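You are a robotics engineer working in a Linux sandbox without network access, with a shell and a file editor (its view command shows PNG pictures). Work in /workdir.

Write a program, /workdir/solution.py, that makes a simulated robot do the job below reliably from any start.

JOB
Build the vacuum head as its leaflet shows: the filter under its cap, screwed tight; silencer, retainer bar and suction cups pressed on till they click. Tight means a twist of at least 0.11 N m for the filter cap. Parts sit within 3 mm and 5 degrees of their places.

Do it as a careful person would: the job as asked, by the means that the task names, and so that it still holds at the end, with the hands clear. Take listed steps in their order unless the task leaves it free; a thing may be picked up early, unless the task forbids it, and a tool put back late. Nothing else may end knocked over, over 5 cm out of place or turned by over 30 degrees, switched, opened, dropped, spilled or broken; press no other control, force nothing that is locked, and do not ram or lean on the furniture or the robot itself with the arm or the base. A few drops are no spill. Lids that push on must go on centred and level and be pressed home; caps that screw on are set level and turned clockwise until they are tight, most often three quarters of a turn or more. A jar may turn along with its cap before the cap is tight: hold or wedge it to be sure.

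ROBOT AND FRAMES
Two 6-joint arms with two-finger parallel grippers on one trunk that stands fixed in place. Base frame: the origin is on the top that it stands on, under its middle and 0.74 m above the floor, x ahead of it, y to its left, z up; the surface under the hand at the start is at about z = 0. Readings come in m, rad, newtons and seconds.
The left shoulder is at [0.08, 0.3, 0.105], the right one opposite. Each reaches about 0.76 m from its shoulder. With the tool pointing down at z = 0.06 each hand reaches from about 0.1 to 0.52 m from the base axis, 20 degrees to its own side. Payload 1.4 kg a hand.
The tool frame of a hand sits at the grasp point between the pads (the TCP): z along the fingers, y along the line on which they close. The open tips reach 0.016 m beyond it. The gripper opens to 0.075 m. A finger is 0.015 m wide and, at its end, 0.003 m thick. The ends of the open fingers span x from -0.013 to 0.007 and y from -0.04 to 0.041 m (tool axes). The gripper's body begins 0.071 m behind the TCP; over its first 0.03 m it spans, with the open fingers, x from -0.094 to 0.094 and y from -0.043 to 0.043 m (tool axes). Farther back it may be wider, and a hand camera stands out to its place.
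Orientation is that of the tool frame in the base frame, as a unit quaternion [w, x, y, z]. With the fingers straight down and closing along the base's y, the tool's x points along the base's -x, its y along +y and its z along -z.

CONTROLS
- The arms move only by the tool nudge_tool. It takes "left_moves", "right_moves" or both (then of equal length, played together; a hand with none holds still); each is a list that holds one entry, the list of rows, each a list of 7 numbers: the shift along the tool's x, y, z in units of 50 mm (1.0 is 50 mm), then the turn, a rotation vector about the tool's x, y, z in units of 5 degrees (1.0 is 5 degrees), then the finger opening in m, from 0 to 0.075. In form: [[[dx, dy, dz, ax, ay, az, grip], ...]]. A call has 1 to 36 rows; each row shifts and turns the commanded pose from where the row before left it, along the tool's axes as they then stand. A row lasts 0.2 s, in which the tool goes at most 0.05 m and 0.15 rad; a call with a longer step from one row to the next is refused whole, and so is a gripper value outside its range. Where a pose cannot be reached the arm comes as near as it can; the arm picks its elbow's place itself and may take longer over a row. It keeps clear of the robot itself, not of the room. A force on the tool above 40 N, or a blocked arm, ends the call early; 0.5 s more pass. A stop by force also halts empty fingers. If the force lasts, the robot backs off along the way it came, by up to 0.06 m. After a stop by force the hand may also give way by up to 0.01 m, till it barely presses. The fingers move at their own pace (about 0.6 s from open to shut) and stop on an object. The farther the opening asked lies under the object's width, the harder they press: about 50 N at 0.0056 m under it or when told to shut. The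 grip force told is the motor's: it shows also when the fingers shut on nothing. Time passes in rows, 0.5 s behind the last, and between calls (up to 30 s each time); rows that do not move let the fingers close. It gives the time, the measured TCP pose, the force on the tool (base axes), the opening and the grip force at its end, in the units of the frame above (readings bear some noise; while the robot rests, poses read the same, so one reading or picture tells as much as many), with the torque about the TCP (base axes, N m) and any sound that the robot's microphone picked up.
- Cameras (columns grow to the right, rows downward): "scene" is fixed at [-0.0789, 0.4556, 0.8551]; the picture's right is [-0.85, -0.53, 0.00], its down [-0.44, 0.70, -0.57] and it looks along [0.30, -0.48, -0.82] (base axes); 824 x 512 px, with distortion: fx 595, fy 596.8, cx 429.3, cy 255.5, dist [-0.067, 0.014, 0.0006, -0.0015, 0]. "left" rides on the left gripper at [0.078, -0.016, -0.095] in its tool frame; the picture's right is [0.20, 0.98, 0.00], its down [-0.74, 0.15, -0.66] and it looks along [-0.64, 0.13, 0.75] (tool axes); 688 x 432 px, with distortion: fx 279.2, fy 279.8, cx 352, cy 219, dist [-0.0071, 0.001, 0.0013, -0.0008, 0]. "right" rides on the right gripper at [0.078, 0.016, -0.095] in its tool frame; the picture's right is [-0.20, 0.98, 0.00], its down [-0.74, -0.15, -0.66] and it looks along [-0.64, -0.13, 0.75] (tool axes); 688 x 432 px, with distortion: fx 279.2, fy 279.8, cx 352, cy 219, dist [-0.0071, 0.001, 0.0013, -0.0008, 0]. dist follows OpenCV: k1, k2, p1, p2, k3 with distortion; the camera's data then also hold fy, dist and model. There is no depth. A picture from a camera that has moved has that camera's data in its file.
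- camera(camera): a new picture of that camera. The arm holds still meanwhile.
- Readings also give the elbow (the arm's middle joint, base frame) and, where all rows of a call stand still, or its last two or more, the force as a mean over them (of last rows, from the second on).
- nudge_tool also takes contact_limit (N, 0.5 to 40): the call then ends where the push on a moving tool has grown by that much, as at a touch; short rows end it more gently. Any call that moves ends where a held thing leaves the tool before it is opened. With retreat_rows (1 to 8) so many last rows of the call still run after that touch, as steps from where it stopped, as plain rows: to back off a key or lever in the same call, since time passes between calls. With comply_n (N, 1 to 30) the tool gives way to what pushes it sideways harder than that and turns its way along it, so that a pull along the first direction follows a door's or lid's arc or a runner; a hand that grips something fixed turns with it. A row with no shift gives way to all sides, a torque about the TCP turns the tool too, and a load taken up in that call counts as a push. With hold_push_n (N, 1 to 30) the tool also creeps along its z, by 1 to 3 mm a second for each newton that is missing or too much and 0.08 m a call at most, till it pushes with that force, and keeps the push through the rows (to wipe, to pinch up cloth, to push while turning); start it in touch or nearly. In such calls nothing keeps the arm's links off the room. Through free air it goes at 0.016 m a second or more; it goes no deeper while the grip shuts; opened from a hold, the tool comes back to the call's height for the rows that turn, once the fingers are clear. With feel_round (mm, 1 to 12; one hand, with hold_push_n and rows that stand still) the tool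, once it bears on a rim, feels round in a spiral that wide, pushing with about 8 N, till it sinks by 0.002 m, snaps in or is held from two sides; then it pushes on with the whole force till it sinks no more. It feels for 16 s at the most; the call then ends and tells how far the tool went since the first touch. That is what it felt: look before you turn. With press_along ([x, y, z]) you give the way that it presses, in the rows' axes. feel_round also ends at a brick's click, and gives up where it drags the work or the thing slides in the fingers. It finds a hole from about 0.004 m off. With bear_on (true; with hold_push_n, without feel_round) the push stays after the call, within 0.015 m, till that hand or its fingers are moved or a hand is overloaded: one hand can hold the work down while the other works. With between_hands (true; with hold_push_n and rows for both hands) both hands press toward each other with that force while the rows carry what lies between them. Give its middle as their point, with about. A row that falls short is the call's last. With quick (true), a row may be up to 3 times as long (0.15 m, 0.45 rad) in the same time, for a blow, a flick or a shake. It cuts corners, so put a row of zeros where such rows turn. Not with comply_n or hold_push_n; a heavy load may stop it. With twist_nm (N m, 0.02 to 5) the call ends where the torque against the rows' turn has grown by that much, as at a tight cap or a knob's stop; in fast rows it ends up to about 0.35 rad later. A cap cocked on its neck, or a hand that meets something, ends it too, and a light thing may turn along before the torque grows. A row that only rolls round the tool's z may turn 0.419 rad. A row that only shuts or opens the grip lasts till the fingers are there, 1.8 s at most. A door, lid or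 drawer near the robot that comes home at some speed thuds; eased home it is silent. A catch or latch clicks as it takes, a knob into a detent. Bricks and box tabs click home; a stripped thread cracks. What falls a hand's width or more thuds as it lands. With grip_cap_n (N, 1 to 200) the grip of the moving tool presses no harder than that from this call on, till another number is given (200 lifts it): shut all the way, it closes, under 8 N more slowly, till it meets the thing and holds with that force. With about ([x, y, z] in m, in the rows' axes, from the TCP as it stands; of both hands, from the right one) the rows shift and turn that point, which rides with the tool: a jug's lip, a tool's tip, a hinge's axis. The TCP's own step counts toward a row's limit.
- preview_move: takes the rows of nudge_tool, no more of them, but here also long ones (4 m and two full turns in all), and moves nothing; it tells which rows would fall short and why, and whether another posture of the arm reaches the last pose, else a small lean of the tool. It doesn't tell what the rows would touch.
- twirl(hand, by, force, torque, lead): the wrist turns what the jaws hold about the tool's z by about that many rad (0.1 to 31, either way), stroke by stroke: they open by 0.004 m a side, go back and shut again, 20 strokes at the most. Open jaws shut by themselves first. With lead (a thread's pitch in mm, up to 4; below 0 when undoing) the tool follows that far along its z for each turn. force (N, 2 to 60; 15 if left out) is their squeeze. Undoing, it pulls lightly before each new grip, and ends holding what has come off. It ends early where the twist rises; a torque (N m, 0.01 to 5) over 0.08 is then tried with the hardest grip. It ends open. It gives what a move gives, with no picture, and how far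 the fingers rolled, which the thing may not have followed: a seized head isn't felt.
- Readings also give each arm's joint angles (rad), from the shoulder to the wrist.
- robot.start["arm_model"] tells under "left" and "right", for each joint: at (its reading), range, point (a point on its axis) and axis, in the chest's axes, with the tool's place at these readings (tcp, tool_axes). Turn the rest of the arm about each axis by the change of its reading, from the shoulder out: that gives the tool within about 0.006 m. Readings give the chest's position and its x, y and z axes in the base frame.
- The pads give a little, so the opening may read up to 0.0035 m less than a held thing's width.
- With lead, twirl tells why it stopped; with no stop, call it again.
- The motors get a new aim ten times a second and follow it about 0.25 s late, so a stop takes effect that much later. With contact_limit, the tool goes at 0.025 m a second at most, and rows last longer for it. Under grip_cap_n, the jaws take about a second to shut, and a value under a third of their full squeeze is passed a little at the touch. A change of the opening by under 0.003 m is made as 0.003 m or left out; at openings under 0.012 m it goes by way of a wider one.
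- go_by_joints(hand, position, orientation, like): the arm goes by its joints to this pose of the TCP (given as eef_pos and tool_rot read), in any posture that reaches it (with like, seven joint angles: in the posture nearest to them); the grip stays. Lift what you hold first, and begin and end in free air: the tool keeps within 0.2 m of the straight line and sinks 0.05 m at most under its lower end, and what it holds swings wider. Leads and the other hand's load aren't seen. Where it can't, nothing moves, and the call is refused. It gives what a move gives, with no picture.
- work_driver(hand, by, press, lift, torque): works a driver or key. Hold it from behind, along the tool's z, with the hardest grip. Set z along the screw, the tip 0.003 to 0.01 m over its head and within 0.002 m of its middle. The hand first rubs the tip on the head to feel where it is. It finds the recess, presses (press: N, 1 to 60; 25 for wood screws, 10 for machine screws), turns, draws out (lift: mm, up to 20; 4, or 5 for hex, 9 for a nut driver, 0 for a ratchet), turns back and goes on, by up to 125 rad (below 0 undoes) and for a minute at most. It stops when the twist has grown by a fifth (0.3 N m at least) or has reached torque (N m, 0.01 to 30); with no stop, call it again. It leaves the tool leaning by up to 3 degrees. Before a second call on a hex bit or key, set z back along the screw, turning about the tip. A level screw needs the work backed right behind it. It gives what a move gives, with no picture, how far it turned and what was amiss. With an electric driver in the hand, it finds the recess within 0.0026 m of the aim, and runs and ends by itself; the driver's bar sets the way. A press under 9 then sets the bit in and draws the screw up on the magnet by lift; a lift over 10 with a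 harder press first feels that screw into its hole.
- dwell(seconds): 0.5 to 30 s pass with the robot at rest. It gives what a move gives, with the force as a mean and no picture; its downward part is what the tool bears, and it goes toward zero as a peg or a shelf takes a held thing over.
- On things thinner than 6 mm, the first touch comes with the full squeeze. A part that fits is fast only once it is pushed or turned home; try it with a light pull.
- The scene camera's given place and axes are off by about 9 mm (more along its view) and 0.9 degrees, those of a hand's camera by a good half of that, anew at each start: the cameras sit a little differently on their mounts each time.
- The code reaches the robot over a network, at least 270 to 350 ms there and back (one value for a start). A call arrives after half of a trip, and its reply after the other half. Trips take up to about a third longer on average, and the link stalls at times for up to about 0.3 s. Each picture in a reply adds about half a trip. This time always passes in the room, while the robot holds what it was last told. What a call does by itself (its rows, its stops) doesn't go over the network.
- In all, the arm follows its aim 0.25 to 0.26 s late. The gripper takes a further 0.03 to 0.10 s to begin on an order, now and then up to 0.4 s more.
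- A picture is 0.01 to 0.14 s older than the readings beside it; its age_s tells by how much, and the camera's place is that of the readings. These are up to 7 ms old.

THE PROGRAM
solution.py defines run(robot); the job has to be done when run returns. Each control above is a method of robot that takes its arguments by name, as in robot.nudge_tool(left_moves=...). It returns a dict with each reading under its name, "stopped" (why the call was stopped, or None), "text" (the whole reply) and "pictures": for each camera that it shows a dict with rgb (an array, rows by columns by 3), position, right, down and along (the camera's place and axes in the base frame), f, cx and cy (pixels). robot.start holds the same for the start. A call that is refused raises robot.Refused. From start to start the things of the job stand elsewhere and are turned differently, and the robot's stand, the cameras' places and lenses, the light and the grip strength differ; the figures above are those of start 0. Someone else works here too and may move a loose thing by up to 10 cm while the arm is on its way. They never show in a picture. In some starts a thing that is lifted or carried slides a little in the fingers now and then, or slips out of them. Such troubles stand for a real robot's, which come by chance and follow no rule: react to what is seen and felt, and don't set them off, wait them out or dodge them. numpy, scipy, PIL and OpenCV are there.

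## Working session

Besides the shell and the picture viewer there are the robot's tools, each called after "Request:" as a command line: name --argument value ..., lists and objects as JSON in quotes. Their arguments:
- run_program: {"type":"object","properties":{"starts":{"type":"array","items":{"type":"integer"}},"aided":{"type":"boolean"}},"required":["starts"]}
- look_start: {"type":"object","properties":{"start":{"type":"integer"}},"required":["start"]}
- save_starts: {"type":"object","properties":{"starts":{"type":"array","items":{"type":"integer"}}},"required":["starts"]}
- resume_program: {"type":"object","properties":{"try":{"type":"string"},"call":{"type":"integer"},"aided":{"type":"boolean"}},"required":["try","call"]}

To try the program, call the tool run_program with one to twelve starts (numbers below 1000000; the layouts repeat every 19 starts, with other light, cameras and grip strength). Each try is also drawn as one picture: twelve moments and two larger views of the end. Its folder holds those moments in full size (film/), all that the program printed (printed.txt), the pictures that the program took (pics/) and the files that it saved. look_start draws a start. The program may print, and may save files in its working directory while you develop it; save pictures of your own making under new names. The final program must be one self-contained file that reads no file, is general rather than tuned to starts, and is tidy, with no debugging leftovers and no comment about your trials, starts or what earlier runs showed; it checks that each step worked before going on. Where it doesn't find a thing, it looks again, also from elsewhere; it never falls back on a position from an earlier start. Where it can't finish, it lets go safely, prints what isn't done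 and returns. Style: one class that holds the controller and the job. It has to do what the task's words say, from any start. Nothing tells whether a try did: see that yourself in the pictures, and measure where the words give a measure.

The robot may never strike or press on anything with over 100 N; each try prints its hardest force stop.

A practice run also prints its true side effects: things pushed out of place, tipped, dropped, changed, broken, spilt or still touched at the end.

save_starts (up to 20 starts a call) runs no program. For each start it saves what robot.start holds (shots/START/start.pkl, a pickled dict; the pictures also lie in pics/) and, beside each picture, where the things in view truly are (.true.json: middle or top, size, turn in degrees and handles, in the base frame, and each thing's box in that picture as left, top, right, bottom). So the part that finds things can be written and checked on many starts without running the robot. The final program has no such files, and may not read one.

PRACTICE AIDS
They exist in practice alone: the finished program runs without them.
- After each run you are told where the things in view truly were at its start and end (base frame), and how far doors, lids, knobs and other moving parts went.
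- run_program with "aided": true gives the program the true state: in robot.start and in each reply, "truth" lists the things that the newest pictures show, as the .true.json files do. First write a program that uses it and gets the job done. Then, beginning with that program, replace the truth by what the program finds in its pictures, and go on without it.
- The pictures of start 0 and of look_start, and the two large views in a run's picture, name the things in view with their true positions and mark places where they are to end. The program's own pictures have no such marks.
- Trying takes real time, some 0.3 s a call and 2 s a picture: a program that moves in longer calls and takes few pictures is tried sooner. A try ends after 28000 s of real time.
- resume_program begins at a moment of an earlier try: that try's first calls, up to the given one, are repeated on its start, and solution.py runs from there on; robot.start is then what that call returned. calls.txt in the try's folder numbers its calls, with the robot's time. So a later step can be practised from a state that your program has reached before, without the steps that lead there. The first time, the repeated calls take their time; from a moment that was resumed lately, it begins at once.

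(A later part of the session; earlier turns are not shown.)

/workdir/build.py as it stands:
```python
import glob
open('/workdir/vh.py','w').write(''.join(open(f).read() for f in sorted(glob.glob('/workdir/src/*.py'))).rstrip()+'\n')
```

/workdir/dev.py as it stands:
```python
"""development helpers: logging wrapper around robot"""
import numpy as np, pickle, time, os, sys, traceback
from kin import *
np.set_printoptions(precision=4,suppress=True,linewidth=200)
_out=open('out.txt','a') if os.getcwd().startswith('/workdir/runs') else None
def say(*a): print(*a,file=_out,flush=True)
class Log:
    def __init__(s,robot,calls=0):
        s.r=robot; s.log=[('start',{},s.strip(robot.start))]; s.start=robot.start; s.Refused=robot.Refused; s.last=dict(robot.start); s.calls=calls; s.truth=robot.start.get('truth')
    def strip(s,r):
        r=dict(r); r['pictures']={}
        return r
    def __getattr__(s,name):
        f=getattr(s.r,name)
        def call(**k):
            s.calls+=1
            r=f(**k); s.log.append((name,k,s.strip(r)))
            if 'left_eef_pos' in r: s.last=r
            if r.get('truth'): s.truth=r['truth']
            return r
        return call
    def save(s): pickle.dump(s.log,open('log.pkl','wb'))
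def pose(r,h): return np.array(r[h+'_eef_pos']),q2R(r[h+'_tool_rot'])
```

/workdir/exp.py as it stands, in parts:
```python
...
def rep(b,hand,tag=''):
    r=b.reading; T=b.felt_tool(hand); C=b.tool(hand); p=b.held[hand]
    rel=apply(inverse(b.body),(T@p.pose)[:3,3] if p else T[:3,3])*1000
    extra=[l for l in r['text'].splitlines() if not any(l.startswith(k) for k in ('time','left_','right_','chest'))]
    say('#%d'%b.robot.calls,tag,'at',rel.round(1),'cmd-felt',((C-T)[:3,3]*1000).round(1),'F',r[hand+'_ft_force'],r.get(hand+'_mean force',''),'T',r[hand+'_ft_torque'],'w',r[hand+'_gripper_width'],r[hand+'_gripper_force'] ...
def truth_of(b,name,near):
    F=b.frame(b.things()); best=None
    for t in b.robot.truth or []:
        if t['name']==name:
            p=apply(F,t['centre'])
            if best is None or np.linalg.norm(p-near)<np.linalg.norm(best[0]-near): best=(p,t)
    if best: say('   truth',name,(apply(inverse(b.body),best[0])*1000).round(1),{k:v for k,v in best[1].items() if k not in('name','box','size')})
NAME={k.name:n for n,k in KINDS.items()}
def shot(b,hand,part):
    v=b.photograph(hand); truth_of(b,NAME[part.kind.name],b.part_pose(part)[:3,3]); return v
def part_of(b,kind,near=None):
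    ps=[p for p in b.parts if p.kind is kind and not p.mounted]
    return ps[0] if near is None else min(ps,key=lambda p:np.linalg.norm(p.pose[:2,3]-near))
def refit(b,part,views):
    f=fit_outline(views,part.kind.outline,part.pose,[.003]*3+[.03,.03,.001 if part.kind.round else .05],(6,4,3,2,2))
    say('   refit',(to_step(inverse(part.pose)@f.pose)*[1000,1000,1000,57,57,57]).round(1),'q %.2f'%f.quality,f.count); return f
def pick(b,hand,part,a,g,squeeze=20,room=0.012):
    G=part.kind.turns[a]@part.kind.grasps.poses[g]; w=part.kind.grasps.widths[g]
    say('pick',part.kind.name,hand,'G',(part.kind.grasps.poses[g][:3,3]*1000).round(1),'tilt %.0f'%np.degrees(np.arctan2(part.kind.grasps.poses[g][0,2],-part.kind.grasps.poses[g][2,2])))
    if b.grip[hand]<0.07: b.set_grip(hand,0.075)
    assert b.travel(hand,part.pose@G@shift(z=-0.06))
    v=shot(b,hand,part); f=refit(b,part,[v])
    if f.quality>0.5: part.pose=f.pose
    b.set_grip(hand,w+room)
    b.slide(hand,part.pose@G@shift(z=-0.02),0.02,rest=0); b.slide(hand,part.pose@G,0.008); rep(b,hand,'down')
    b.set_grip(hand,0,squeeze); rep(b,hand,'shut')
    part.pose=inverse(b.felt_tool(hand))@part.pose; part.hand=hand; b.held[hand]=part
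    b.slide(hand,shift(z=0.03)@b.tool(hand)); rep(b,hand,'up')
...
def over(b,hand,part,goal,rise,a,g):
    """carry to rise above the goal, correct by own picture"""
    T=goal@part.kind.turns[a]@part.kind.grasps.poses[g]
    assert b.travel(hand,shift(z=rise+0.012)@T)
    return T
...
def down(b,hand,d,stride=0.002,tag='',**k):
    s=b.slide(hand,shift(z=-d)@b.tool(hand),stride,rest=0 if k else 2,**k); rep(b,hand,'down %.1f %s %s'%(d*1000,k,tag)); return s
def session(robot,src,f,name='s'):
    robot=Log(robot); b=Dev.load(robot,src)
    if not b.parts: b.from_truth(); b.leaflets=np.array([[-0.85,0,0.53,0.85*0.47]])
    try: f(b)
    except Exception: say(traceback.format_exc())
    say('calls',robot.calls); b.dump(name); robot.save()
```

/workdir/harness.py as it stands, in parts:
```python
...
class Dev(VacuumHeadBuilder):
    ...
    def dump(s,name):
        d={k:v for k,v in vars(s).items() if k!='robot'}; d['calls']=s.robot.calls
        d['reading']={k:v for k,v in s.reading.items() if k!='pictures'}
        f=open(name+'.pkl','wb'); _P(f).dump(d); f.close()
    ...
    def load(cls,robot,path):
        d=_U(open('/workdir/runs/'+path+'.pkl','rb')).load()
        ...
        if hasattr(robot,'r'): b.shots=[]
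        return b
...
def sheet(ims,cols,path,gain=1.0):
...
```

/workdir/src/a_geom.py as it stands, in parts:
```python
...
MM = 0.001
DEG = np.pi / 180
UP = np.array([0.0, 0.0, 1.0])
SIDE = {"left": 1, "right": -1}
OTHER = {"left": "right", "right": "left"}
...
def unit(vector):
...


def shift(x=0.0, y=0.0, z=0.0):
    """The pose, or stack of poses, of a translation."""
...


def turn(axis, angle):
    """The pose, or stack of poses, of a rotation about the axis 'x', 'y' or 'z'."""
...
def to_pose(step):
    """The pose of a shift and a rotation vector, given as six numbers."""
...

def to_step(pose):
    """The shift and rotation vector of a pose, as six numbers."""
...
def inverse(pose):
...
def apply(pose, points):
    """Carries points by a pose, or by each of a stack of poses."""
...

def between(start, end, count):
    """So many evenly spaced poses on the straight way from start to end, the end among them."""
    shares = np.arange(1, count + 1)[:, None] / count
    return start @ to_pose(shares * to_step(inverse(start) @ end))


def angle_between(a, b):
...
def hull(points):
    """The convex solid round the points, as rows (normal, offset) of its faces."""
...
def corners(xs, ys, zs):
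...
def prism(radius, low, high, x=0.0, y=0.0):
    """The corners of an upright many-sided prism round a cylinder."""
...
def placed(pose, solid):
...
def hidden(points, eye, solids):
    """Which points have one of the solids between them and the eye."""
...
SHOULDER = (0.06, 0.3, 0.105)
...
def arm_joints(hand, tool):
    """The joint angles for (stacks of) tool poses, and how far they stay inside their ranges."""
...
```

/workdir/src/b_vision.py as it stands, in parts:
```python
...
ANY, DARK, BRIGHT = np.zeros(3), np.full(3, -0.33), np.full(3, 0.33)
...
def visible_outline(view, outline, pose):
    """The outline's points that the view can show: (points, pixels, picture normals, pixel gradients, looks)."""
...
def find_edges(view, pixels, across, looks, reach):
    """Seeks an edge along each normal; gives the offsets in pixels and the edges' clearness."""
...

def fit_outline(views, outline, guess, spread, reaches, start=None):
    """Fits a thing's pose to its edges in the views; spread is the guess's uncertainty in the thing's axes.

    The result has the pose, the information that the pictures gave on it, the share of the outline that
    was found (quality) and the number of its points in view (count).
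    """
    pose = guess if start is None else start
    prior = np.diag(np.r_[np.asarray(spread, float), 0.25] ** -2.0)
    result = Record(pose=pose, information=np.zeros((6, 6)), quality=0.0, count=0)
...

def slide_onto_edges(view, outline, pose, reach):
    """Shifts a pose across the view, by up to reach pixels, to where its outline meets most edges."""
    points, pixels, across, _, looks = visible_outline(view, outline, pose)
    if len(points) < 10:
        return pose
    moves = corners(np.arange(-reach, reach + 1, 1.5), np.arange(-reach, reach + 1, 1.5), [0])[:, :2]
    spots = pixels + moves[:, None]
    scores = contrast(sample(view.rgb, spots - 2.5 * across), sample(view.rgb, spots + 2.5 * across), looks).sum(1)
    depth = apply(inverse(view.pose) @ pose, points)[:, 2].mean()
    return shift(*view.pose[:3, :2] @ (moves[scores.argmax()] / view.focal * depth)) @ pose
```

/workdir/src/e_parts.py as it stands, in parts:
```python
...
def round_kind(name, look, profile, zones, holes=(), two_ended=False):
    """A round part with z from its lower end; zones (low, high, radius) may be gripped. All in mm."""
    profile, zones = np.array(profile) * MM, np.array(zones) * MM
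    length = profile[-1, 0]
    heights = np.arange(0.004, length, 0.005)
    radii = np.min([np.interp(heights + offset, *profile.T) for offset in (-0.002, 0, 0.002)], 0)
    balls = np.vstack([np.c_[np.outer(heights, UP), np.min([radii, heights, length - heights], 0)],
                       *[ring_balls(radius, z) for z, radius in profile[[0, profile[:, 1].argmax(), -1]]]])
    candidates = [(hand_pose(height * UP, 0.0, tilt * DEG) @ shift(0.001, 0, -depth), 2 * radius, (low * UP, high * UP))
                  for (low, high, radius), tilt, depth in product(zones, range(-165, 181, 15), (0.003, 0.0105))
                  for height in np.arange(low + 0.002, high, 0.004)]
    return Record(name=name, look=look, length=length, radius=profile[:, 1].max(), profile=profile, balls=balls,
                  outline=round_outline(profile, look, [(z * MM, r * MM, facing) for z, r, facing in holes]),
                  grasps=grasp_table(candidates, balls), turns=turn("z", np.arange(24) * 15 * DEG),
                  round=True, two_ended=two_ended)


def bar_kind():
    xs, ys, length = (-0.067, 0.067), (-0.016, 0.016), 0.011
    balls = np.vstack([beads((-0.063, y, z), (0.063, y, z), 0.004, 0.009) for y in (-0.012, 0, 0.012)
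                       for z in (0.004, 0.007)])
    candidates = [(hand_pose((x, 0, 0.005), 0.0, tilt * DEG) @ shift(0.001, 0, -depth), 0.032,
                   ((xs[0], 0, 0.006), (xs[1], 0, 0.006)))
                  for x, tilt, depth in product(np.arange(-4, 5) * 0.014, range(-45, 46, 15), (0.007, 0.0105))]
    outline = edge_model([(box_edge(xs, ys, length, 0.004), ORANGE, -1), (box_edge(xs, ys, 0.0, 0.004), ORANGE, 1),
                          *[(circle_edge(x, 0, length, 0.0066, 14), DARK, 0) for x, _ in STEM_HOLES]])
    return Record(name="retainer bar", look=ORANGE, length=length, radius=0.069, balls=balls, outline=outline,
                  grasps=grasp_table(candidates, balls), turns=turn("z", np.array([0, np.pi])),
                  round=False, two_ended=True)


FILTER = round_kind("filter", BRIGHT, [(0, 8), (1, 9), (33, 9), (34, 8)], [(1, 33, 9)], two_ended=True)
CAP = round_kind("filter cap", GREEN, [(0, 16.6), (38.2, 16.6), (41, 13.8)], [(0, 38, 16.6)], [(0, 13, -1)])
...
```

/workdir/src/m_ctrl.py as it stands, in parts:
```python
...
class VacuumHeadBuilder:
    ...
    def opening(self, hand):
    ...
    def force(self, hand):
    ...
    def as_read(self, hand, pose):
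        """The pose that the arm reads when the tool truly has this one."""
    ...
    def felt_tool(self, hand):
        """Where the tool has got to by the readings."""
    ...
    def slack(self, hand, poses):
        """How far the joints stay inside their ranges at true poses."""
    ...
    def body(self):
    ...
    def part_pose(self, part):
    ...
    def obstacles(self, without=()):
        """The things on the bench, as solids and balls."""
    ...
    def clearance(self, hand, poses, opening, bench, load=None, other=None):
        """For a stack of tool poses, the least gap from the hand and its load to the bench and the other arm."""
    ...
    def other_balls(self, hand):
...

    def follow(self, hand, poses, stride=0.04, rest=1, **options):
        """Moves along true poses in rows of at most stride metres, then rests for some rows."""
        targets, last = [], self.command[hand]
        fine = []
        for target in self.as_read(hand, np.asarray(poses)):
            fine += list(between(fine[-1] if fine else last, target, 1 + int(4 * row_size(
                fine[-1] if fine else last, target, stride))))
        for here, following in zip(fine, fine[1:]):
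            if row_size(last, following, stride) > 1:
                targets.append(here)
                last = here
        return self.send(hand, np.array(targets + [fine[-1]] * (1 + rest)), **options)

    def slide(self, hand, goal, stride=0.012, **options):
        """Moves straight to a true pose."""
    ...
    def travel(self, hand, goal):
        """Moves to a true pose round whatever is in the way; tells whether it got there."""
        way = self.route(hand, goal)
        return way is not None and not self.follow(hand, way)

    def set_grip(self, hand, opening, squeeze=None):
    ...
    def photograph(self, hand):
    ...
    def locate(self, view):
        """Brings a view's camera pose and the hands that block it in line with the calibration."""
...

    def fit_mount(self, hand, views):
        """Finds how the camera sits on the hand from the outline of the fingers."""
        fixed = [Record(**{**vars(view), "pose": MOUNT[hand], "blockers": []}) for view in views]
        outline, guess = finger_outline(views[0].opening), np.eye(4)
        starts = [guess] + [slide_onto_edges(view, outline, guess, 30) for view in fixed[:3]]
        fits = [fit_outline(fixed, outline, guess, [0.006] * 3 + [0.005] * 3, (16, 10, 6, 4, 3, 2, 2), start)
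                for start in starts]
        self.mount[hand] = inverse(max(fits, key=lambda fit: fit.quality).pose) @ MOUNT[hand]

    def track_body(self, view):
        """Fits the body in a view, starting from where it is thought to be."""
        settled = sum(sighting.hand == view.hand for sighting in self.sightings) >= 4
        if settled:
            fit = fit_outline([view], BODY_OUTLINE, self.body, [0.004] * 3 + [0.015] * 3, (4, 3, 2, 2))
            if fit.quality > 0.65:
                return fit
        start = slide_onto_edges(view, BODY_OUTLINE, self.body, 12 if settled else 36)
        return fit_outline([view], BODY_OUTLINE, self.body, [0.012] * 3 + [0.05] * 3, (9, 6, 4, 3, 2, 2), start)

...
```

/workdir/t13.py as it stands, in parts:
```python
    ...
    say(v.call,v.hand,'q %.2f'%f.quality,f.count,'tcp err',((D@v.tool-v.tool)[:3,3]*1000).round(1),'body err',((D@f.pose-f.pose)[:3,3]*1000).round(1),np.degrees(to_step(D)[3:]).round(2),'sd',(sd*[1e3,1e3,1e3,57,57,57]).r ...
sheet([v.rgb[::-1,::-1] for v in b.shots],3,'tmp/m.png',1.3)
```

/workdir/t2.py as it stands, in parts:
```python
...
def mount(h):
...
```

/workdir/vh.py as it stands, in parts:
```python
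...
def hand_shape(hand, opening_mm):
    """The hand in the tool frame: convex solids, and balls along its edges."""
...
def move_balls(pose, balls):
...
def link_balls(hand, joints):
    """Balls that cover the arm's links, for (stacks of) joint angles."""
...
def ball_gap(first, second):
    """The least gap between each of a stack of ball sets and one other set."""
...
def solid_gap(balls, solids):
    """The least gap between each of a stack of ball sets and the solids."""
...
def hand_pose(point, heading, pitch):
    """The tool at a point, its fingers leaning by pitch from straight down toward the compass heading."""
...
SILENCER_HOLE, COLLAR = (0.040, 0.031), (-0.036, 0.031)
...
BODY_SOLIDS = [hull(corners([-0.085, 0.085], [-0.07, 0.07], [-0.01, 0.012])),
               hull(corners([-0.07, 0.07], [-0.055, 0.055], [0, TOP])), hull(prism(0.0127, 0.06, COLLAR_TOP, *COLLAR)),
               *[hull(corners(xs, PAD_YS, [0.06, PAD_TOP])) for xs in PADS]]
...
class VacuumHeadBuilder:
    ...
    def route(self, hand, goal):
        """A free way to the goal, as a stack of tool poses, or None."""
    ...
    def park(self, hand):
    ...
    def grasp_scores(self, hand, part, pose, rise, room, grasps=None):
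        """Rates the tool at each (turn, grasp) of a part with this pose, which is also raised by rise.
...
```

```bash
cd /workdir
python3 - <<'EOF'
p='/workdir/src/b_vision.py'; s=open(p).read()
a=s.index('def fit_outline'); b=s.index('def slide_onto_edges')
s=s[:a]+'''def fit_outline(views, outline, guess, spread, reaches, start=None, wobble=1e-5):
    """Fits a thing's pose to its edges in the views.

    spread is the guess's uncertainty in the thing's axes and wobble that of each camera's place. The result has
    the pose, the information that the pictures gave on it, the share of the outline that was found (quality)
    and the number of its points in view (count).
    """
    pose = guess if start is None else start
    prior = np.diag(np.r_[np.asarray(spread, float), 0.25, np.full(3 * len(views), wobble)] ** -2.0)
    drift = np.zeros(len(prior))
    result = Record(pose=pose, information=np.zeros((6, 6)), quality=0.0, count=0)
    for reach in reaches:
        found = []
        for k, view in enumerate(views):
            own = slice(7 + 3 * k, 10 + 3 * k)
            points, pixels, across, slopes, looks = visible_outline(view, outline, pose @ shift(*drift[own]))
            if len(points):
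                rows = np.c_[slopes, np.cross(points, slopes), np.ones(len(points)),
                             np.zeros((len(points), 3 * len(views)))]
                rows[:, own] = slopes
                found.append((rows, *find_edges(view, pixels, across, looks, reach)))
        if not found:
            break
        rows, offsets, clear = (np.concatenate(column) for column in zip(*found))
        drift[:6], step = to_step(inverse(guess) @ pose), np.zeros(len(prior))
        for scale in np.geomspace(reach, max(0.4, reach / 6), 6):
            weights = clear / (1 + ((offsets - rows @ step) / scale) ** 2) ** 2 / max(0.7, reach / 3) ** 2
            normal = rows.T @ (weights[:, None] * rows) + prior
            step = np.linalg.solve(normal, rows.T @ (weights * offsets) - prior @ drift)
        pose = pose @ to_pose(step[:6])
        drift[7:] += step[7:]
        near = np.abs(offsets - rows @ step) < 0.7 + 0.0002 * np.linalg.norm(rows[:, :3], axis=1)
        result = Record(pose=pose, count=len(rows), quality=float(np.mean(near & (clear > 0))),
                        information=np.linalg.inv(np.linalg.inv(normal)[:6, :6]) - prior[:6, :6])
    return result


'''+s[b:]
open(p,'w').write(s)

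p='/workdir/src/e_parts.py'; s=open(p).read()
s=s.replace('''    return Record(name=name, look=look, length=length, radius=profile[:, 1].max(), profile=profile, balls=balls,
''','''    solids = [hull(prism(max(first[1], second[1]), first[0], second[0]))
              for first, second in zip(profile, profile[1:]) if second[0] - first[0] > 0.002]
    return Record(name=name, look=look, length=length, radius=profile[:, 1].max(), balls=balls, solids=solids,
''')
s=s.replace('''radius=0.069, balls=balls, outline=outline,
''','''radius=0.069, balls=balls, outline=outline,
                  solids=[hull(corners(xs, ys, [0, length]))],
''')
s=s.replace('round_kind("filter", BRIGHT,','round_kind("filter", ANY,')
open(p,'w').write(s)

p='/workdir/src/m_ctrl.py'; s=open(p).read()
s=s.replace('''        return way is not None and not self.follow(hand, way)
''','''        return way is not None and not self.follow(hand, way, ending=self.swing_in(hand, goal))

    def swing_in(self, hand, goal):
        """The rows that end a move with the first joint turning one way, which takes up its play."""
        pivot = shift(SHOULDER[0], SHOULDER[1] * SIDE[hand])
        return list(pivot @ turn("z", np.array([-0.012, -0.012, -0.006, 0])) @ inverse(pivot) @ self.as_read(hand, goal))
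''')
s=s.replace('''stride=0.04, rest=1, **options):''','''stride=0.04, rest=1, ending=(), **options):''')
s=s.replace('''np.array(targets + [fine[-1]] * (1 + rest))''','''np.array(targets + [fine[-1], *ending] + [fine[-1]] * rest)''')
s=s.replace('''    def fit_mount(''','''    def shaded(self, view, target):
        """The view with everything that may hide the target, a part or None for the body, among its blockers."""
        solids = [placed(self.part_pose(part), solid) for part in self.parts if part is not target
                  for solid in part.kind.solids]
        solids += [placed(board.pose, solid) + [0, 0, 0, 0.002] for board in self.boards for solid in board.kind.solids]
        if target is not None:
            solids += [placed(self.body, solid) + [0, 0, 0, 0.0005] for solid in BODY_SOLIDS[1:]]
        return Record(**{**vars(view), "blockers": view.hands + solids})

    def fit_mount(''')
s=s.replace('''        settled = sum(''','''        view = self.shaded(view, None)
        settled = sum(''')
open(p,'w').write(s)

p='/workdir/src/a_geom.py'; s=open(p).read()
s=s.replace('''def between(start''','''def righted(pose, axis):
    """The pose, turned about its origin by as little as brings its z onto the axis."""
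    swing = unit(np.cross(pose[:3, 2], axis)) * angle_between(pose[:3, 2], axis)
    return to_pose([*pose[:3, 3], *swing]) @ shift(*-pose[:3, 3]) @ pose


def between(start''')
open(p,'w').write(s)
EOF
cat > src/q_align.py <<'EOF'
    # ------------------------------------------------------------ lining up

    def anchored_view(self, hand):
        """A new picture whose camera pose is taken from the body, where the body shows in it."""
        view = self.photograph(hand)
        fit = self.track_body(view)
        view.anchored = fit.quality > 0.55 and fit.count > 90
        if view.anchored:
            view.fix = inverse(view.tool) @ self.body @ inverse(fit.pose) @ view.tool
            self.locate(view)
        return view

    def watch(self, hand, point, target, across):
        """Takes a hand to where its camera sees the point, as nearly along the direction across as may be."""
        poses = np.array([hand_pose(point, heading * DEG, pitch * DEG) @ shift(-0.02, 0, -distance) for
                          heading, pitch, distance in product(range(0, 360, 15), (0, 15, 30, 45), (0.06, 0.1, 0.14, 0.18))])
        poses = poses[self.slack(hand, poses) > 0.04]
        if len(poses):
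            poses = poses[self.clearance(hand, poses, self.opening(hand), self.obstacles(),
                                         other=self.other_balls(hand)) > 0.022]
        other = OTHER[hand]
        hands = [placed(self.tool(other), solid) for solid in hand_shape(other, round(self.opening(other) / MM)).solids]
        solids = self.shaded(Record(hands=hands), target).blockers
        spots = point + corners([-0.005, 0.005], [-0.005, 0.005], [0, 0.006])
        scores = [np.abs(unit(eye - point) @ across) - 5 * np.linalg.norm(eye - point)
                  - 2 * hidden(spots, eye, solids).mean() for eye in (poses @ self.mount[hand])[:, :3, 3]]
        return any(self.travel(hand, poses[k]) for k in np.argsort(scores)[::-1][:4])

    def fit_held(self, part, views):
        """Fits how a part lies in the fingers; the first view is that of the hand that holds it."""
        tool = views[0].tool
        middle = part.pose @ shift(z=part.kind.length / 2)
        frame = shift(*middle[:3, 3])
        inner = inverse(frame) @ part.pose

        def outline(eye):
            points, normals, looks = part.kind.outline(apply(inverse(inner), eye))
            return apply(inner, points), normals @ inner[:3, :3].T, looks

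        shaded = [self.shaded(view, part) for view in views]
        fit = fit_outline(shaded, outline, tool @ frame, [0.003, 0.0006, 0.003, 0.01, 0.06, 0.01], (8, 6, 4, 3, 2, 2),
                          wobble=0.0002)
        fit.pose = inverse(tool) @ fit.pose @ inner
        return fit

    def line_up(self, part, goal, view):
        """Brings a held part to a pose over the body, coming from above, till a picture shows it there."""
        hand = part.hand
        for _ in range(4):
            now = view.tool @ part.pose
            wanted = shift(*goal[:3, 3] - now[:3, 3]) @ righted(now, UP)
            if not part.kind.round:
                wanted = min(goal @ part.kind.turns, key=lambda pose: -pose[:3, 0] @ now[:3, 0])
            miss = apply(wanted, part.kind.balls[:, :3]) - apply(now, part.kind.balls[:, :3])
            if np.linalg.norm(miss[:, :2], axis=1).max() < 0.0005 and abs(miss[:, 2].mean()) < 0.003:
                break
            tool = wanted @ inverse(now) @ self.tool(hand)
            self.follow(hand, [shift(z=0.005) @ tool], 0.01, rest=0, ending=self.swing_in(hand, shift(z=0.005) @ tool)
                        + list(self.as_read(hand, shift(z=np.array([0.0025, 0, 0])) @ tool)))
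            view = self.anchored_view(hand)
        return view

EOF
python3 - <<'EOF'
p='/workdir/src/m_ctrl.py'; s=open(p).read()
s=s.replace('''np.array(targets + [fine[-1], *ending] + [fine[-1]] * rest), **options)''','''np.array(targets + targets[-1:] * rest), **options)''')
s=s.replace('''                last = here
''','''                last = here
        targets += [fine[-1], *ending]
''')
open(p,'w').write(s)
EOF
python3 build.py
cat >> exp.py <<'EOF'
def aim2(b,hand,part,gb,rise):
    o=OTHER[hand]; b.set_grip(o,0.075) if b.grip[o]<0.07 else 0
    ok=b.watch(o,b.part_pose(part)[:3,3],part,b.tool(hand)[:3,1])
    v=b.anchored_view(hand); truth_of(b,NAME[part.kind.name],b.part_pose(part)[:3,3]); w=b.anchored_view(o)
    for vs in ([v],[v,w]):
        f=b.fit_held(part,vs); say('   held',len(vs),[x.anchored for x in vs],((f.pose-part.pose)[:3,3]*1000).round(1),(f.pose-part.pose)[:3,2].round(3),'q %.2f'%f.quality,f.count,'-> middle',(apply(inverse(b.body)@v.tool@f.pose,[0,0,part.kind.length/2])*1000).round(1))
    part.pose=f.pose; c=b.robot.calls
    v=b.line_up(part,shift(z=rise)@b.body@gb,v); P=inverse(b.body)@v.tool@part.pose
    say('   lined up',(b.robot.calls-c)//2,((P-gb)[:3,3]*1000).round(2),P[:3,2].round(3)); truth_of(b,NAME[part.kind.name],b.part_pose(part)[:3,3]); rep(b,hand,'aimed')
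def handover_plan(b,giver,part,taker_scores,n=4000):
    taker=OTHER[giver]; K=part.kind; Gs=K.grasps
    Tg=inverse(part.pose); sg=hand_shape(giver,round(b.opening(giver)/MM))
    idx=np.flatnonzero(np.isfinite(taker_scores)); T=(K.turns[:,None]@Gs.poses[idx]).reshape(-1,4,4); gi=np.tile(idx,len(K.turns)); gaps=np.zeros(len(T)); big=np.zeros(len(T))
    for w in np.unique(Gs.widths[gi]):
        m=Gs.widths[gi]==w; st=hand_shape(taker,round((w+0.012)/MM)); rel=part.pose@T[m]
        gaps[m]=np.minimum(solid_gap(move_balls(rel,st.edges),sg.solids),solid_gap(move_balls(inverse(rel),sg.edges),st.solids))
        big[m]=np.min([solid_gap(move_balls(rel,st.camera),sg.solids),solid_gap(move_balls(inverse(rel),sg.camera),st.solids),ball_gap(move_balls(rel,st.camera),sg.camera),solid_gap(move_balls(rel,st.edges),sg.solids[2::2][:1]+sg.solids[4:])],0)
    sc=np.where((gaps>0.003)&(big>0.02),taker_scores[gi]+np.minimum(gaps,0.008)/0.004+np.minimum(big,0.05)/0.025,-np.inf)
    order=[k for k in np.argsort(-sc)[:60] if np.isfinite(sc[k])]; say('relative configs',np.isfinite(sc).sum())
    rng=np.random.default_rng(1); H=shift(rng.uniform(0.2,0.38,n),rng.uniform(-0.1,0.1,n),rng.uniform(0.13,0.22,n)); H[:,:3,:3]=Rotation.random(n,random_state=1).as_matrix()
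    s1=arm_joints(giver,H@Tg)[1]; H=H[s1>0.1]; s1=s1[s1>0.1]; out=[]
    for k in order:
        s=np.minimum(s1,np.minimum(arm_joints(taker,H@T[k])[1],arm_joints(taker,H@T[k]@shift(z=-0.04))[1]))
        for j in np.argsort(-s)[:4]:
            if s[j]>0.12: out.append((sc[k]+min(s[j],0.4)*3,k,j))
    bench=b.obstacles()
    for s,k,j in sorted(out,reverse=True):
        A,B=H[j]@Tg,H[j]@T[k]
        ga=b.clearance(giver,A[None],b.opening(giver),bench)[0]; gb_=b.clearance(taker,np.array([B,B@shift(z=-0.04)]),0.06,bench).min()
        la,lb=link_balls(giver,arm_joints(giver,A)[0]),link_balls(taker,arm_joints(taker,B)[0])
        if min(ga,gb_)>0.02 and ball_gap(la,lb)>0.03:
            G=Gs.poses[gi[k]]; say('handover at',H[j][:3,3],H[j][:3,2],'gap',gaps[k],big[k],'taker G',(G[:3,3]*1000).round(1),'tilt %.0f'%np.degrees(np.arctan2(G[0,2],-G[2,2])),'angle between tools %.0f'%np.degrees(angle_between(A[:3,2],B[:3,2])))
            return A,T[k],gi[k]
def handover(b,giver,part,plan,squeeze=25):
    A,T,g=plan; taker=OTHER[giver]; w=part.kind.grasps.widths[g]
    assert b.travel(giver,A); rep(b,giver,'giver')
    assert b.travel(taker,b.part_pose(part)@T@shift(z=-0.06))
    v=shot(b,giver,part); u=shot(b,taker,part)
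    f=b.fit_held(part,[v,u]); say('   held',((f.pose-part.pose)[:3,3]*1000).round(1),(f.pose-part.pose)[:3,2].round(3),'q %.2f'%f.quality,f.count)
    f=refit(b,Record(kind=part.kind,pose=b.part_pose(part)),[b.shaded(u,part)]); P=f.pose
    b.set_grip(taker,w+0.012)
    b.slide(taker,P@T@shift(z=-0.02),0.02,rest=0); rep(b,taker,'near'); b.slide(taker,P@T,0.008); rep(b,taker,'at'); rep(b,giver,'giver')
    shot(b,taker,part); shot(b,giver,part)
    b.set_grip(taker,0,squeeze); rep(b,taker,'shut'); rep(b,giver,'giver')
    part.pose=inverse(b.felt_tool(taker))@P; part.hand=taker; b.held[taker]=part; b.held[giver]=None
    b.set_grip(giver,b.opening(giver)+0.014); b.slide(giver,b.tool(giver)@shift(z=-0.05)); rep(b,giver,'giver back'); rep(b,taker,'taker')
def via_handover(b,giver,part,gb,rise,squeeze=25):
    taker=OTHER[giver]; K=part.kind; Tp,Sp=b.grasp_scores(giver,part,part.pose,0.03,0.012); Tq,Sq=b.grasp_scores(taker,part,b.body@gb,rise,0.006)
    S=Sp.max(0)-K.grasps.poses[:,2,3]/0.012+1.0*K.grasps.poses[:,2,2]; old=part.pose; op=b.reading[giver+'_gripper_width']
    for g in np.argsort(-S)[:20]:
        part.pose=inverse(K.grasps.poses[g]); b.reading=dict(b.reading); b.reading[giver+'_gripper_width']=K.grasps.widths[g]; part.hand=giver
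        plan=handover_plan(b,giver,part,Sq.max(0)); part.hand=None
        if plan: break
    part.pose=old; b.reading[giver+'_gripper_width']=op
    pick(b,giver,part,Sp[:,g].argmax(),g,squeeze)
    plan=handover_plan(b,giver,part,Sq.max(0)); handover(b,giver,part,plan,squeeze)
    return Sq[:,plan[2]].argmax(),plan[2]
EOF
cat > solution.py <<'EOF'
import sys; sys.path.insert(0,'/workdir')
from exp import *
def f(b):
    b.park('left'); b.set_grip('right',0.075)
    p=part_of(b,CAP); gb=shift(*COLLAR,0.066)
    q,g=via_handover(b,'right',p,gb,0.04); h='left'; b.park('right')
    over(b,h,p,b.body@gb,0.03,q,g); aim2(b,h,p,gb,0.038); b.dump('over'); say('over',b.robot.calls)
    down(b,h,0.022,0.004)
    for i in range(6):
        down(b,h,0.003)
        if b.force(h)[2]>6: break
    shot(b,'right',p)
def run(robot): session(robot,'009_start0/s',f)
EOF
```

```text
(no output)
```

Request:
resume_program --try "009_start0" --call 103 --aided true

```text
start 0: the program ran to its end; ended at 274 s after 37 calls; force stops 0; side effects: head cap is still touched; picture: runs/011_start0/film.png
truly, at the start (base frame, m): vacuum head body middle [0.314, 0.008, 0.039], turned -6.0 degrees; cup stem middle [0.156, 0.168, 0.027], turned -162.0 degrees; cup stem middle [0.264, 0.373, 0.027], turned -146.0 degrees; cup stem middle [0.209, 0.141, 0.027], turned 53.0 degrees; air filter middle [0.166, -0.107, 0.017], turned 59.0 degrees; retainer bar middle [0.275, 0.26, 0.02], turned -90.0 degrees; suction cup middle [0.246, -0.334, 0.012], turned 97.0 degrees; suction cup middle [0.293, -0.102, 0.012], turned -73.0 degrees; suction cup middle [0.221, -0.22, 0.02], turned -141.0 degrees; suction cup middle [0.274, -0.203, 0.02], turned 91.0 degrees; filter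 cap middle [0.321, -0.252, 0.022], turned -3.0 degrees; silencer middle [0.354, -0.19, 0.01], turned -161.0 degrees; stem board middle [0.24, 0.26, 0.013], turned -90.0 degrees; box leaflet middle [0.571, -0.412, 0.133], turned -90.0 degrees; cup board middle [0.24, -0.22, 0.01], turned -90.0 degrees; backup pack leaflet middle [0.571, 0.452, 0.133], turned -90.0 degrees
truly, at the end (base frame, m): vacuum head body middle [0.314, 0.008, 0.039], turned -6.0 degrees; cup stem middle [0.156, 0.168, 0.027], turned -162.0 degrees; cup stem middle [0.264, 0.373, 0.027], turned -146.0 degrees; cup stem middle [0.33, 0.185, 0.027], turned 172.0 degrees; cup stem middle [0.209, 0.141, 0.027], turned 53.0 degrees; retainer bar middle [0.275, 0.26, 0.02], turned -90.0 degrees; suction cup middle [0.246, -0.334, 0.012], turned 97.0 degrees; suction cup middle [0.293, -0.102, 0.012], turned -73.0 degrees; suction cup middle [0.221, -0.22, 0.02], turned -141.0 degrees; suction cup middle [0.274, -0.203, 0.02], turned 91.0 degrees; filter cap middle [0.282, 0.043, 0.09], turned -58.0 degrees; silencer middle [0.354, -0.19, 0.01], turned -161.0 degrees; teal t-shirt middle [0.315, -0.481, 0.011], its own corners (two of the hem, then the upper outer ends) [[0.435, -0.457, 0.013], [0.433, -0.522, 0.009], [0.347, -0.551, 0.009], [0.348, -0.408, 0.011]], the middle of its top edge [0.44, -0.478, 0.008], 28% lying open; stem board middle [0.24, 0.26, 0.013], turned -90.0 degrees; cup board middle [0.24, -0.22, 0.01], turned -90.0 degrees; vacuum head leaflet middle [0.571, 0.02, 0.133], turned -90.0 degrees
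```

```bash
cd /workdir; sed -i "s/('time','left_','right_','chest')/('time','left_','right_','chest','left joints','right joints')/" exp.py; cat runs/011*/out.txt | sed 's/\["[a-z]* joints allow[^"]*"\]//'
```

```text
relative configs 0
relative configs 0
relative configs 0
relative configs 0
relative configs 17
handover at [ 0.3335 -0.0919  0.1387] [-0.4821  0.674   0.5597] gap 0.01324789479928949 0.021958179925124374 taker G [ 1.8  0.  44.4] tilt -15 angle between tools 97
pick filter cap right G [10.5  0.   7. ] tilt -90
   truth filter cap [  34.1 -257.8   22. ] {'centre': [0.321, -0.252, 0.022], 'yaw': -3.0, 'tilt': 73, 'foot_top_z': [0.0, 0.045]}
   refit [-0.7  1.8  2.3 -1.5 -0.4  0. ] q 0.89 85
#110 down at [  48.9 -257.5   31.2] cmd-felt [-0.8  0.8 -0.7] F [-0.8, -0.4, -0.1]  T [0.0, -0.01, 0.03] w 0.0451 0.1 t 220.6 | None 
#111 shut at [  48.6 -257.3   30.8] cmd-felt [-0.5  0.6 -0.3] F [0.7, -0.4, 0.8] [0.25, 0.04, 0.06] T [0.03, 0.02, 0.0] w 0.0333 24.3 t 222.4 | None 
#112 up at [  51.8 -256.8   47.8] cmd-felt [-0.8  0.7  0.4] F [0.7, 0.3, -0.1]  T [0.01, -0.02, -0.03] w 0.0333 24.0 t 224.1 | None 
relative configs 34
handover at [ 0.3797 -0.0137  0.1372] [-0.7481  0.3131  0.5852] gap 0.00997384867266909 0.020074958046433077 taker G [ 1.8  0.  40.4] tilt -15 angle between tools 97
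#113 giver at [ 77.4 -18.5 136.8] cmd-felt [-0.8  0.9  0.4] F [-0.8, -0.6, -0.7]  T [-0.01, 0.01, -0.03] w 0.0333 24.0 t 229.2 | None 
   truth filter cap [ 63.  -15.5 148. ] {'centre': [0.375, -0.014, 0.148], 'yaw': -79.0, 'tilt': 54, 'foot_top_z': [0.117, 0.18]}
   truth filter cap [ 63.  -15.5 148. ] {'centre': [0.375, -0.014, 0.148], 'yaw': -79.0, 'tilt': 54, 'foot_top_z': [0.117, 0.18]}
   held [ 0.1  0.3 -1.7] [-0.     0.008 -0.003] q 0.88 144
   refit [ 0.6  2.8  1.5  0.3 -0.2  0. ] q 0.99 70
#118 near at [ 31.6   1.5 175.9] cmd-felt [ 1.  -0.2 -0.1] F [-0.8, 0.1, 0.2]  T [0.02, 0.0, 0.0] w 0.0451 0.2 t 237.5 | None 
#119 at at [ 44.7  -7.3 162.2] cmd-felt [ 0.3 -0.8  1.1] F [0.1, 0.4, -0.3]  T [0.01, 0.02, 0.02] w 0.0451 0.1 t 239.2 | None 
#119 giver at [ 77.5 -18.3 136.9] cmd-felt [-0.9  0.7  0.3] F [0.2, -0.8, -0.2]  T [0.0, -0.01, 0.03] w 0.0333 23.8 t 239.2 | None 
   truth filter cap [ 63.  -15.5 148. ] {'centre': [0.375, -0.014, 0.148], 'yaw': -79.0, 'tilt': 54, 'foot_top_z': [0.117, 0.18]}
   truth filter cap [ 63.  -15.5 148. ] {'centre': [0.375, -0.014, 0.148], 'yaw': -79.0, 'tilt': 54, 'foot_top_z': [0.117, 0.18]}
#122 shut at [ 45.7  -7.7 163.1] cmd-felt [-0.6 -0.3  0.3] F [-0.2, 0.7, 1.1] [-0.05, 0.37, 0.1] T [0.0, -0.06, 0.02] w 0.0329 24.2 t 241.9 | None 
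#122 giver at [ 77.5 -18.3 136.9] cmd-felt [-0.9  0.7  0.3] F [0.0, -0.7, 0.2] [-0.41, -0.18, -0.58] T [0.04, 0.01, -0.04] w 0.0329 24.3 t 241.9 | None 
#124 giver back at [ 81.1 -65.6 173.2] cmd-felt [-0.1 -0.   1.9] F [-0.5, -0.1, -1.1]  T [-0.01, -0.01, -0.03] w 0.047 0.0 t 245.4 | None 
#124 taker at [ 75.3 -19.9 139.3] cmd-felt [-0.5 -0.3  0.3] F [-0.4, -0.4, 0.5]  T [-0.02, -0.02, -0.05] w 0.0329 23.7 t 245.4 | None 
   truth filter cap [-36.3  29.4 126. ] {'centre': [0.281, 0.041, 0.126], 'yaw': -60.0, 'tilt': 1, 'foot_top_z': [0.105, 0.147]}
   held 1 [True] [ 0.7 -0.2  0.6] [-0.001 -0.004 -0.   ] q 0.90 59 -> middle [-37.   28.5 129.1]
   held 2 [True, False] [ 0.7 -0.2  0.6] [-0.001 -0.004 -0.   ] q 0.90 59 -> middle [-37.   28.5 129.1]
   lined up 2 [ 0.06 -0.46 38.07] [0.003 0.002 1.   ]
   truth filter cap [-35.5  31.5 121. ] {'centre': [0.282, 0.043, 0.121], 'yaw': -59.0, 'tilt': 1, 'foot_top_z': [0.1, 0.142]}
#133 aimed at [-35.   31.7 104.1] cmd-felt [ 0.2 -0.4  0.1] F [0.0, -0.8, 0.6]  T [-0.04, 0.01, 0.02] w 0.0329 24.0 t 261.8 | None 
over 133
#134 down 22.0 {}  at [-35.4  31.5  82.6] cmd-felt [ 0.6 -0.2 -0.4] F [0.3, -0.9, -0.6] [0.8, -0.52, 0.21] T [-0.01, -0.03, 0.03] w 0.0329 24.2 t 264.8 | None 
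#135 down 3.0 {}  at [-35.2  31.7  80.2] cmd-felt [ 0.4 -0.4 -1. ] F [0.0, 0.5, 1.3] [0.64, -0.31, 1.56] T [-0.02, -0.04, -0.02] w 0.0329 23.7 t 266.5 | None 
#136 down 3.0 {}  at [-35.3  31.6  77.1] cmd-felt [ 0.4 -0.2 -1. ] F [-1.3, -1.0, -0.5] [-0.69, 0.11, -0.04] T [0.02, 0.01, 0.0] w 0.0329 23.9 t 268.1 | None 
#137 down 3.0 {}  at [-35.5  31.1  73.6] cmd-felt [ 0.7  0.1 -0.5] F [0.4, -1.1, -0.2] [0.07, -0.76, -0.02] T [-0.03, -0.01, 0.0] w 0.0329 22.9 t 269.8 | None 
#138 down 3.0 {}  at [-36.1  30.6  72.9] cmd-felt [ 1.1  0.3 -2.7] F [0.0, 2.2, 6.4] [1.27, 0.21, 5.7] T [0.1, 0.01, -0.04] w 0.0329 23.8 t 271.4 | None 
#139 down 3.0 {}  at [-37.   29.8  72.8] cmd-felt [ 1.9  0.7 -5.6] F [1.0, 2.2, 9.4] [2.22, 1.88, 9.29] T [0.1, -0.02, -0.02] w 0.0329 23.4 t 273.1 | None 
   truth filter cap [-35.5  31.5  90. ] {'centre': [0.282, 0.043, 0.09], 'yaw': -58.0, 'tilt': 0, 'foot_top_z': [0.07, 0.111]}
calls 140
```

```bash
cd /workdir; cat > t14.py <<'EOF'
from harness import *
b=Dev.load(None,sys.argv[1]); vs=b.shots[eval('slice(%s)'%sys.argv[2])] if len(sys.argv)>2 else b.shots
ims=[]
for v in vs:
    im=cv2.resize(v.rgb[::-1,::-1],None,fx=0.72,fy=0.72,interpolation=cv2.INTER_AREA); cv2.putText(im,'%d %s'%(v.call,v.hand),(5,15),0,0.5,(255,0,0)); ims.append(im)
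sheet(ims,3,'tmp/m.png',1.3)
EOF
python3 t14.py 011_start0/s
```

```text
(no output)
```

View /workdir/tmp/m.png

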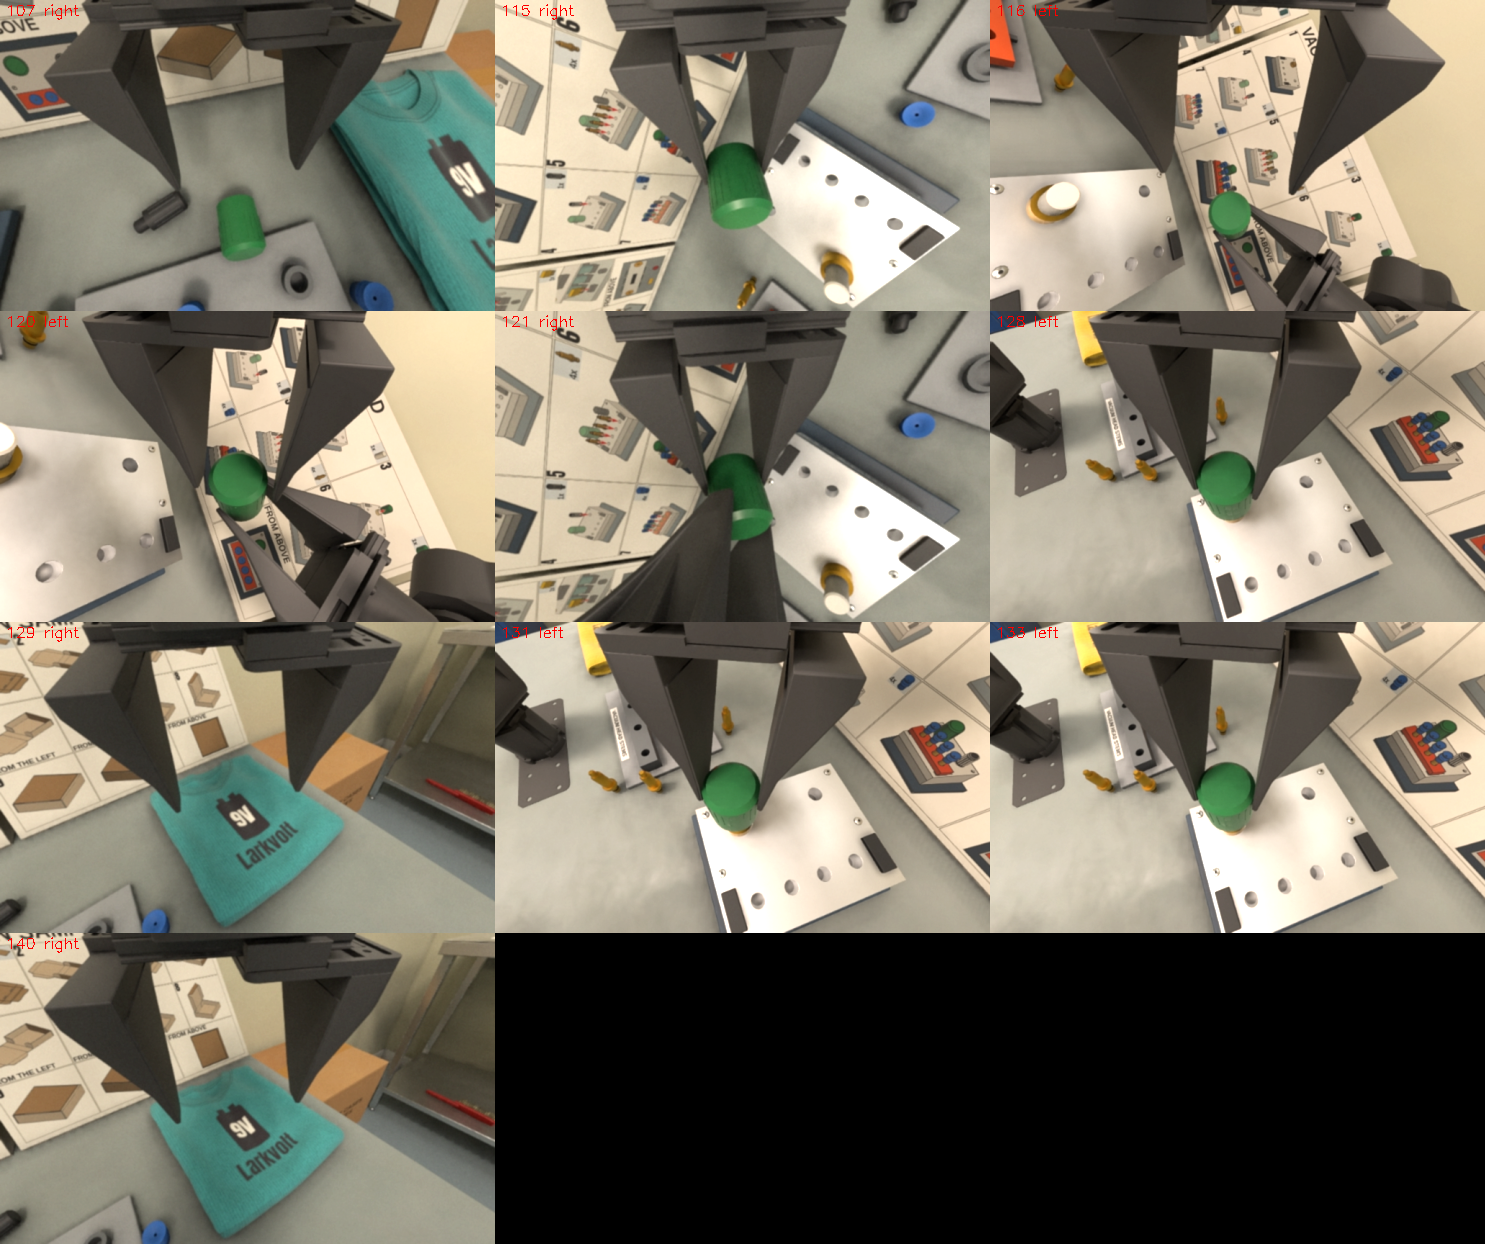

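```bash
cd /workdir
cat > t15.py <<'EOF'
from harness import *
b=Dev.load(None,'011_start0/over'); hand='right'; point=b.part_pose(b.held['left'])[:3,3]
poses = np.array([hand_pose(point, heading * DEG, pitch * DEG) @ shift(-0.02, 0, -distance) for heading, pitch, distance in product(range(0, 360, 15), (0, 15, 30, 45), (0.06, 0.1, 0.14, 0.18))])
poses = poses[b.slack(hand, poses) > 0.04]; print(len(poses))
g=b.clearance(hand, poses, b.opening(hand), b.obstacles(),other=b.other_balls(hand)); print(np.sort(g)[::-1][:30])
for T in poses[g>0.022][:8]:
    t0=time.time(); r=b.route(hand,T); print(T[:3,3],r is not None,time.time()-t0)
EOF
python3 t15.py
cat > solution.py <<'EOF'
import sys; sys.path.insert(0,'/workdir')
from exp import *
def f(b):
    h='left'; p=b.held[h]
    b.slide(h,shift(z=0.004)@b.tool(h),0.002); rep(b,h,'eased')
    C=b.body@shift(*COLLAR); rel=inverse(C)@b.tool(h); ang=np.arange(-180,181,5)*DEG
    T=C@turn('z',ang)@rel; ok=(b.slack(h,T)>0.03)&(b.clearance(h,T,0.045,b.obstacles())>0.004)
    lo=hi=36
    while ok[lo-1]: lo-=1
    while ok[hi+1]: hi+=1
    say('range',np.degrees(ang[[lo,hi]])); at=36; total=0
    for stroke in range(5):
        while at-4>=lo:
            T=C@turn('z',ang[at-1:at-5:-1] if at>4 else ang[at-1::-1])@rel; at-=4; total+=20
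            b.follow(h,T,0.012,rest=2); rep(b,h,'turn %d'%total)
            if abs(b.reading[h+'_ft_torque'][2])>0.2: shot(b,h,p)
            if abs(b.reading[h+'_ft_torque'][2])>0.9 or total>700: return
        shot(b,h,p)
        b.set_grip(h,0.045); b.follow(h,C@turn('z',ang[at:hi+1])@rel,0.022); at=hi; rep(b,h,'back'); rel=shift(z=-0.001)@rel
        b.set_grip(h,0,25); rep(b,h,'shut')
def run(robot): session(robot,'011_start0/s',f)
EOF
```

```text
64
[ 0.0212  0.017   0.0162  0.0148  0.0049  0.0049  0.0049  0.0026 -0.0015 -0.0042 -0.0057 -0.006  -0.006  -0.006  -0.0076 -0.009  -0.009  -0.0091 -0.0096 -0.0107 -0.0144 -0.0173 -0.0192 -0.0192
 -0.0192 -0.0205 -0.0214 -0.0219 -0.0219 -0.0232]
```

Request:
resume_program --try "011_start0" --call 140 --aided true

```text
start 0: the program ran to its end; ended at 341 s after 35 calls; force stops 0; side effects: head cap is still touched; picture: runs/012_start0/film.png
truly, at the start (base frame, m): vacuum head body middle [0.314, 0.008, 0.039], turned -6.0 degrees; cup stem middle [0.156, 0.168, 0.027], turned -162.0 degrees; cup stem middle [0.264, 0.373, 0.027], turned -146.0 degrees; cup stem middle [0.209, 0.141, 0.027], turned 53.0 degrees; air filter middle [0.166, -0.107, 0.017], turned 59.0 degrees; retainer bar middle [0.275, 0.26, 0.02], turned -90.0 degrees; suction cup middle [0.246, -0.334, 0.012], turned 97.0 degrees; suction cup middle [0.293, -0.102, 0.012], turned -73.0 degrees; suction cup middle [0.221, -0.22, 0.02], turned -141.0 degrees; suction cup middle [0.274, -0.203, 0.02], turned 91.0 degrees; filter cap middle [0.321, -0.252, 0.022], turned -3.0 degrees; silencer middle [0.354, -0.19, 0.01], turned -161.0 degrees; stem board middle [0.24, 0.26, 0.013], turned -90.0 degrees; box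 leaflet middle [0.571, -0.412, 0.133], turned -90.0 degrees; cup board middle [0.24, -0.22, 0.01], turned -90.0 degrees; backup pack leaflet middle [0.571, 0.452, 0.133], turned -90.0 degrees
truly, at the end (base frame, m): vacuum head body middle [0.314, 0.008, 0.039], turned -6.0 degrees; cup stem middle [0.156, 0.168, 0.027], turned -162.0 degrees; cup stem middle [0.264, 0.373, 0.027], turned -146.0 degrees; cup stem middle [0.33, 0.185, 0.027], turned 172.0 degrees; cup stem middle [0.209, 0.141, 0.027], turned 53.0 degrees; retainer bar middle [0.275, 0.26, 0.02], turned -90.0 degrees; suction cup middle [0.246, -0.334, 0.012], turned 97.0 degrees; suction cup middle [0.293, -0.102, 0.012], turned -73.0 degrees; suction cup middle [0.221, -0.22, 0.02], turned -141.0 degrees; suction cup middle [0.274, -0.203, 0.02], turned 91.0 degrees; filter cap middle [0.282, 0.043, 0.089], turned 29.0 degrees; silencer middle [0.354, -0.19, 0.01], turned -161.0 degrees; teal t-shirt middle [0.315, -0.481, 0.011], its own corners (two of the hem, then the upper outer ends) [[0.435, -0.457, 0.013], [0.433, -0.522, 0.009], [0.347, -0.551, 0.009], [0.348, -0.408, 0.011]], the middle of its top edge [0.44, -0.478, 0.008], 28% lying open; stem board middle [0.24, 0.26, 0.013], turned -90.0 degrees; cup board middle [0.24, -0.22, 0.01], turned -90.0 degrees; vacuum head leaflet middle [0.571, 0.02, 0.133], turned -90.0 degrees
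```

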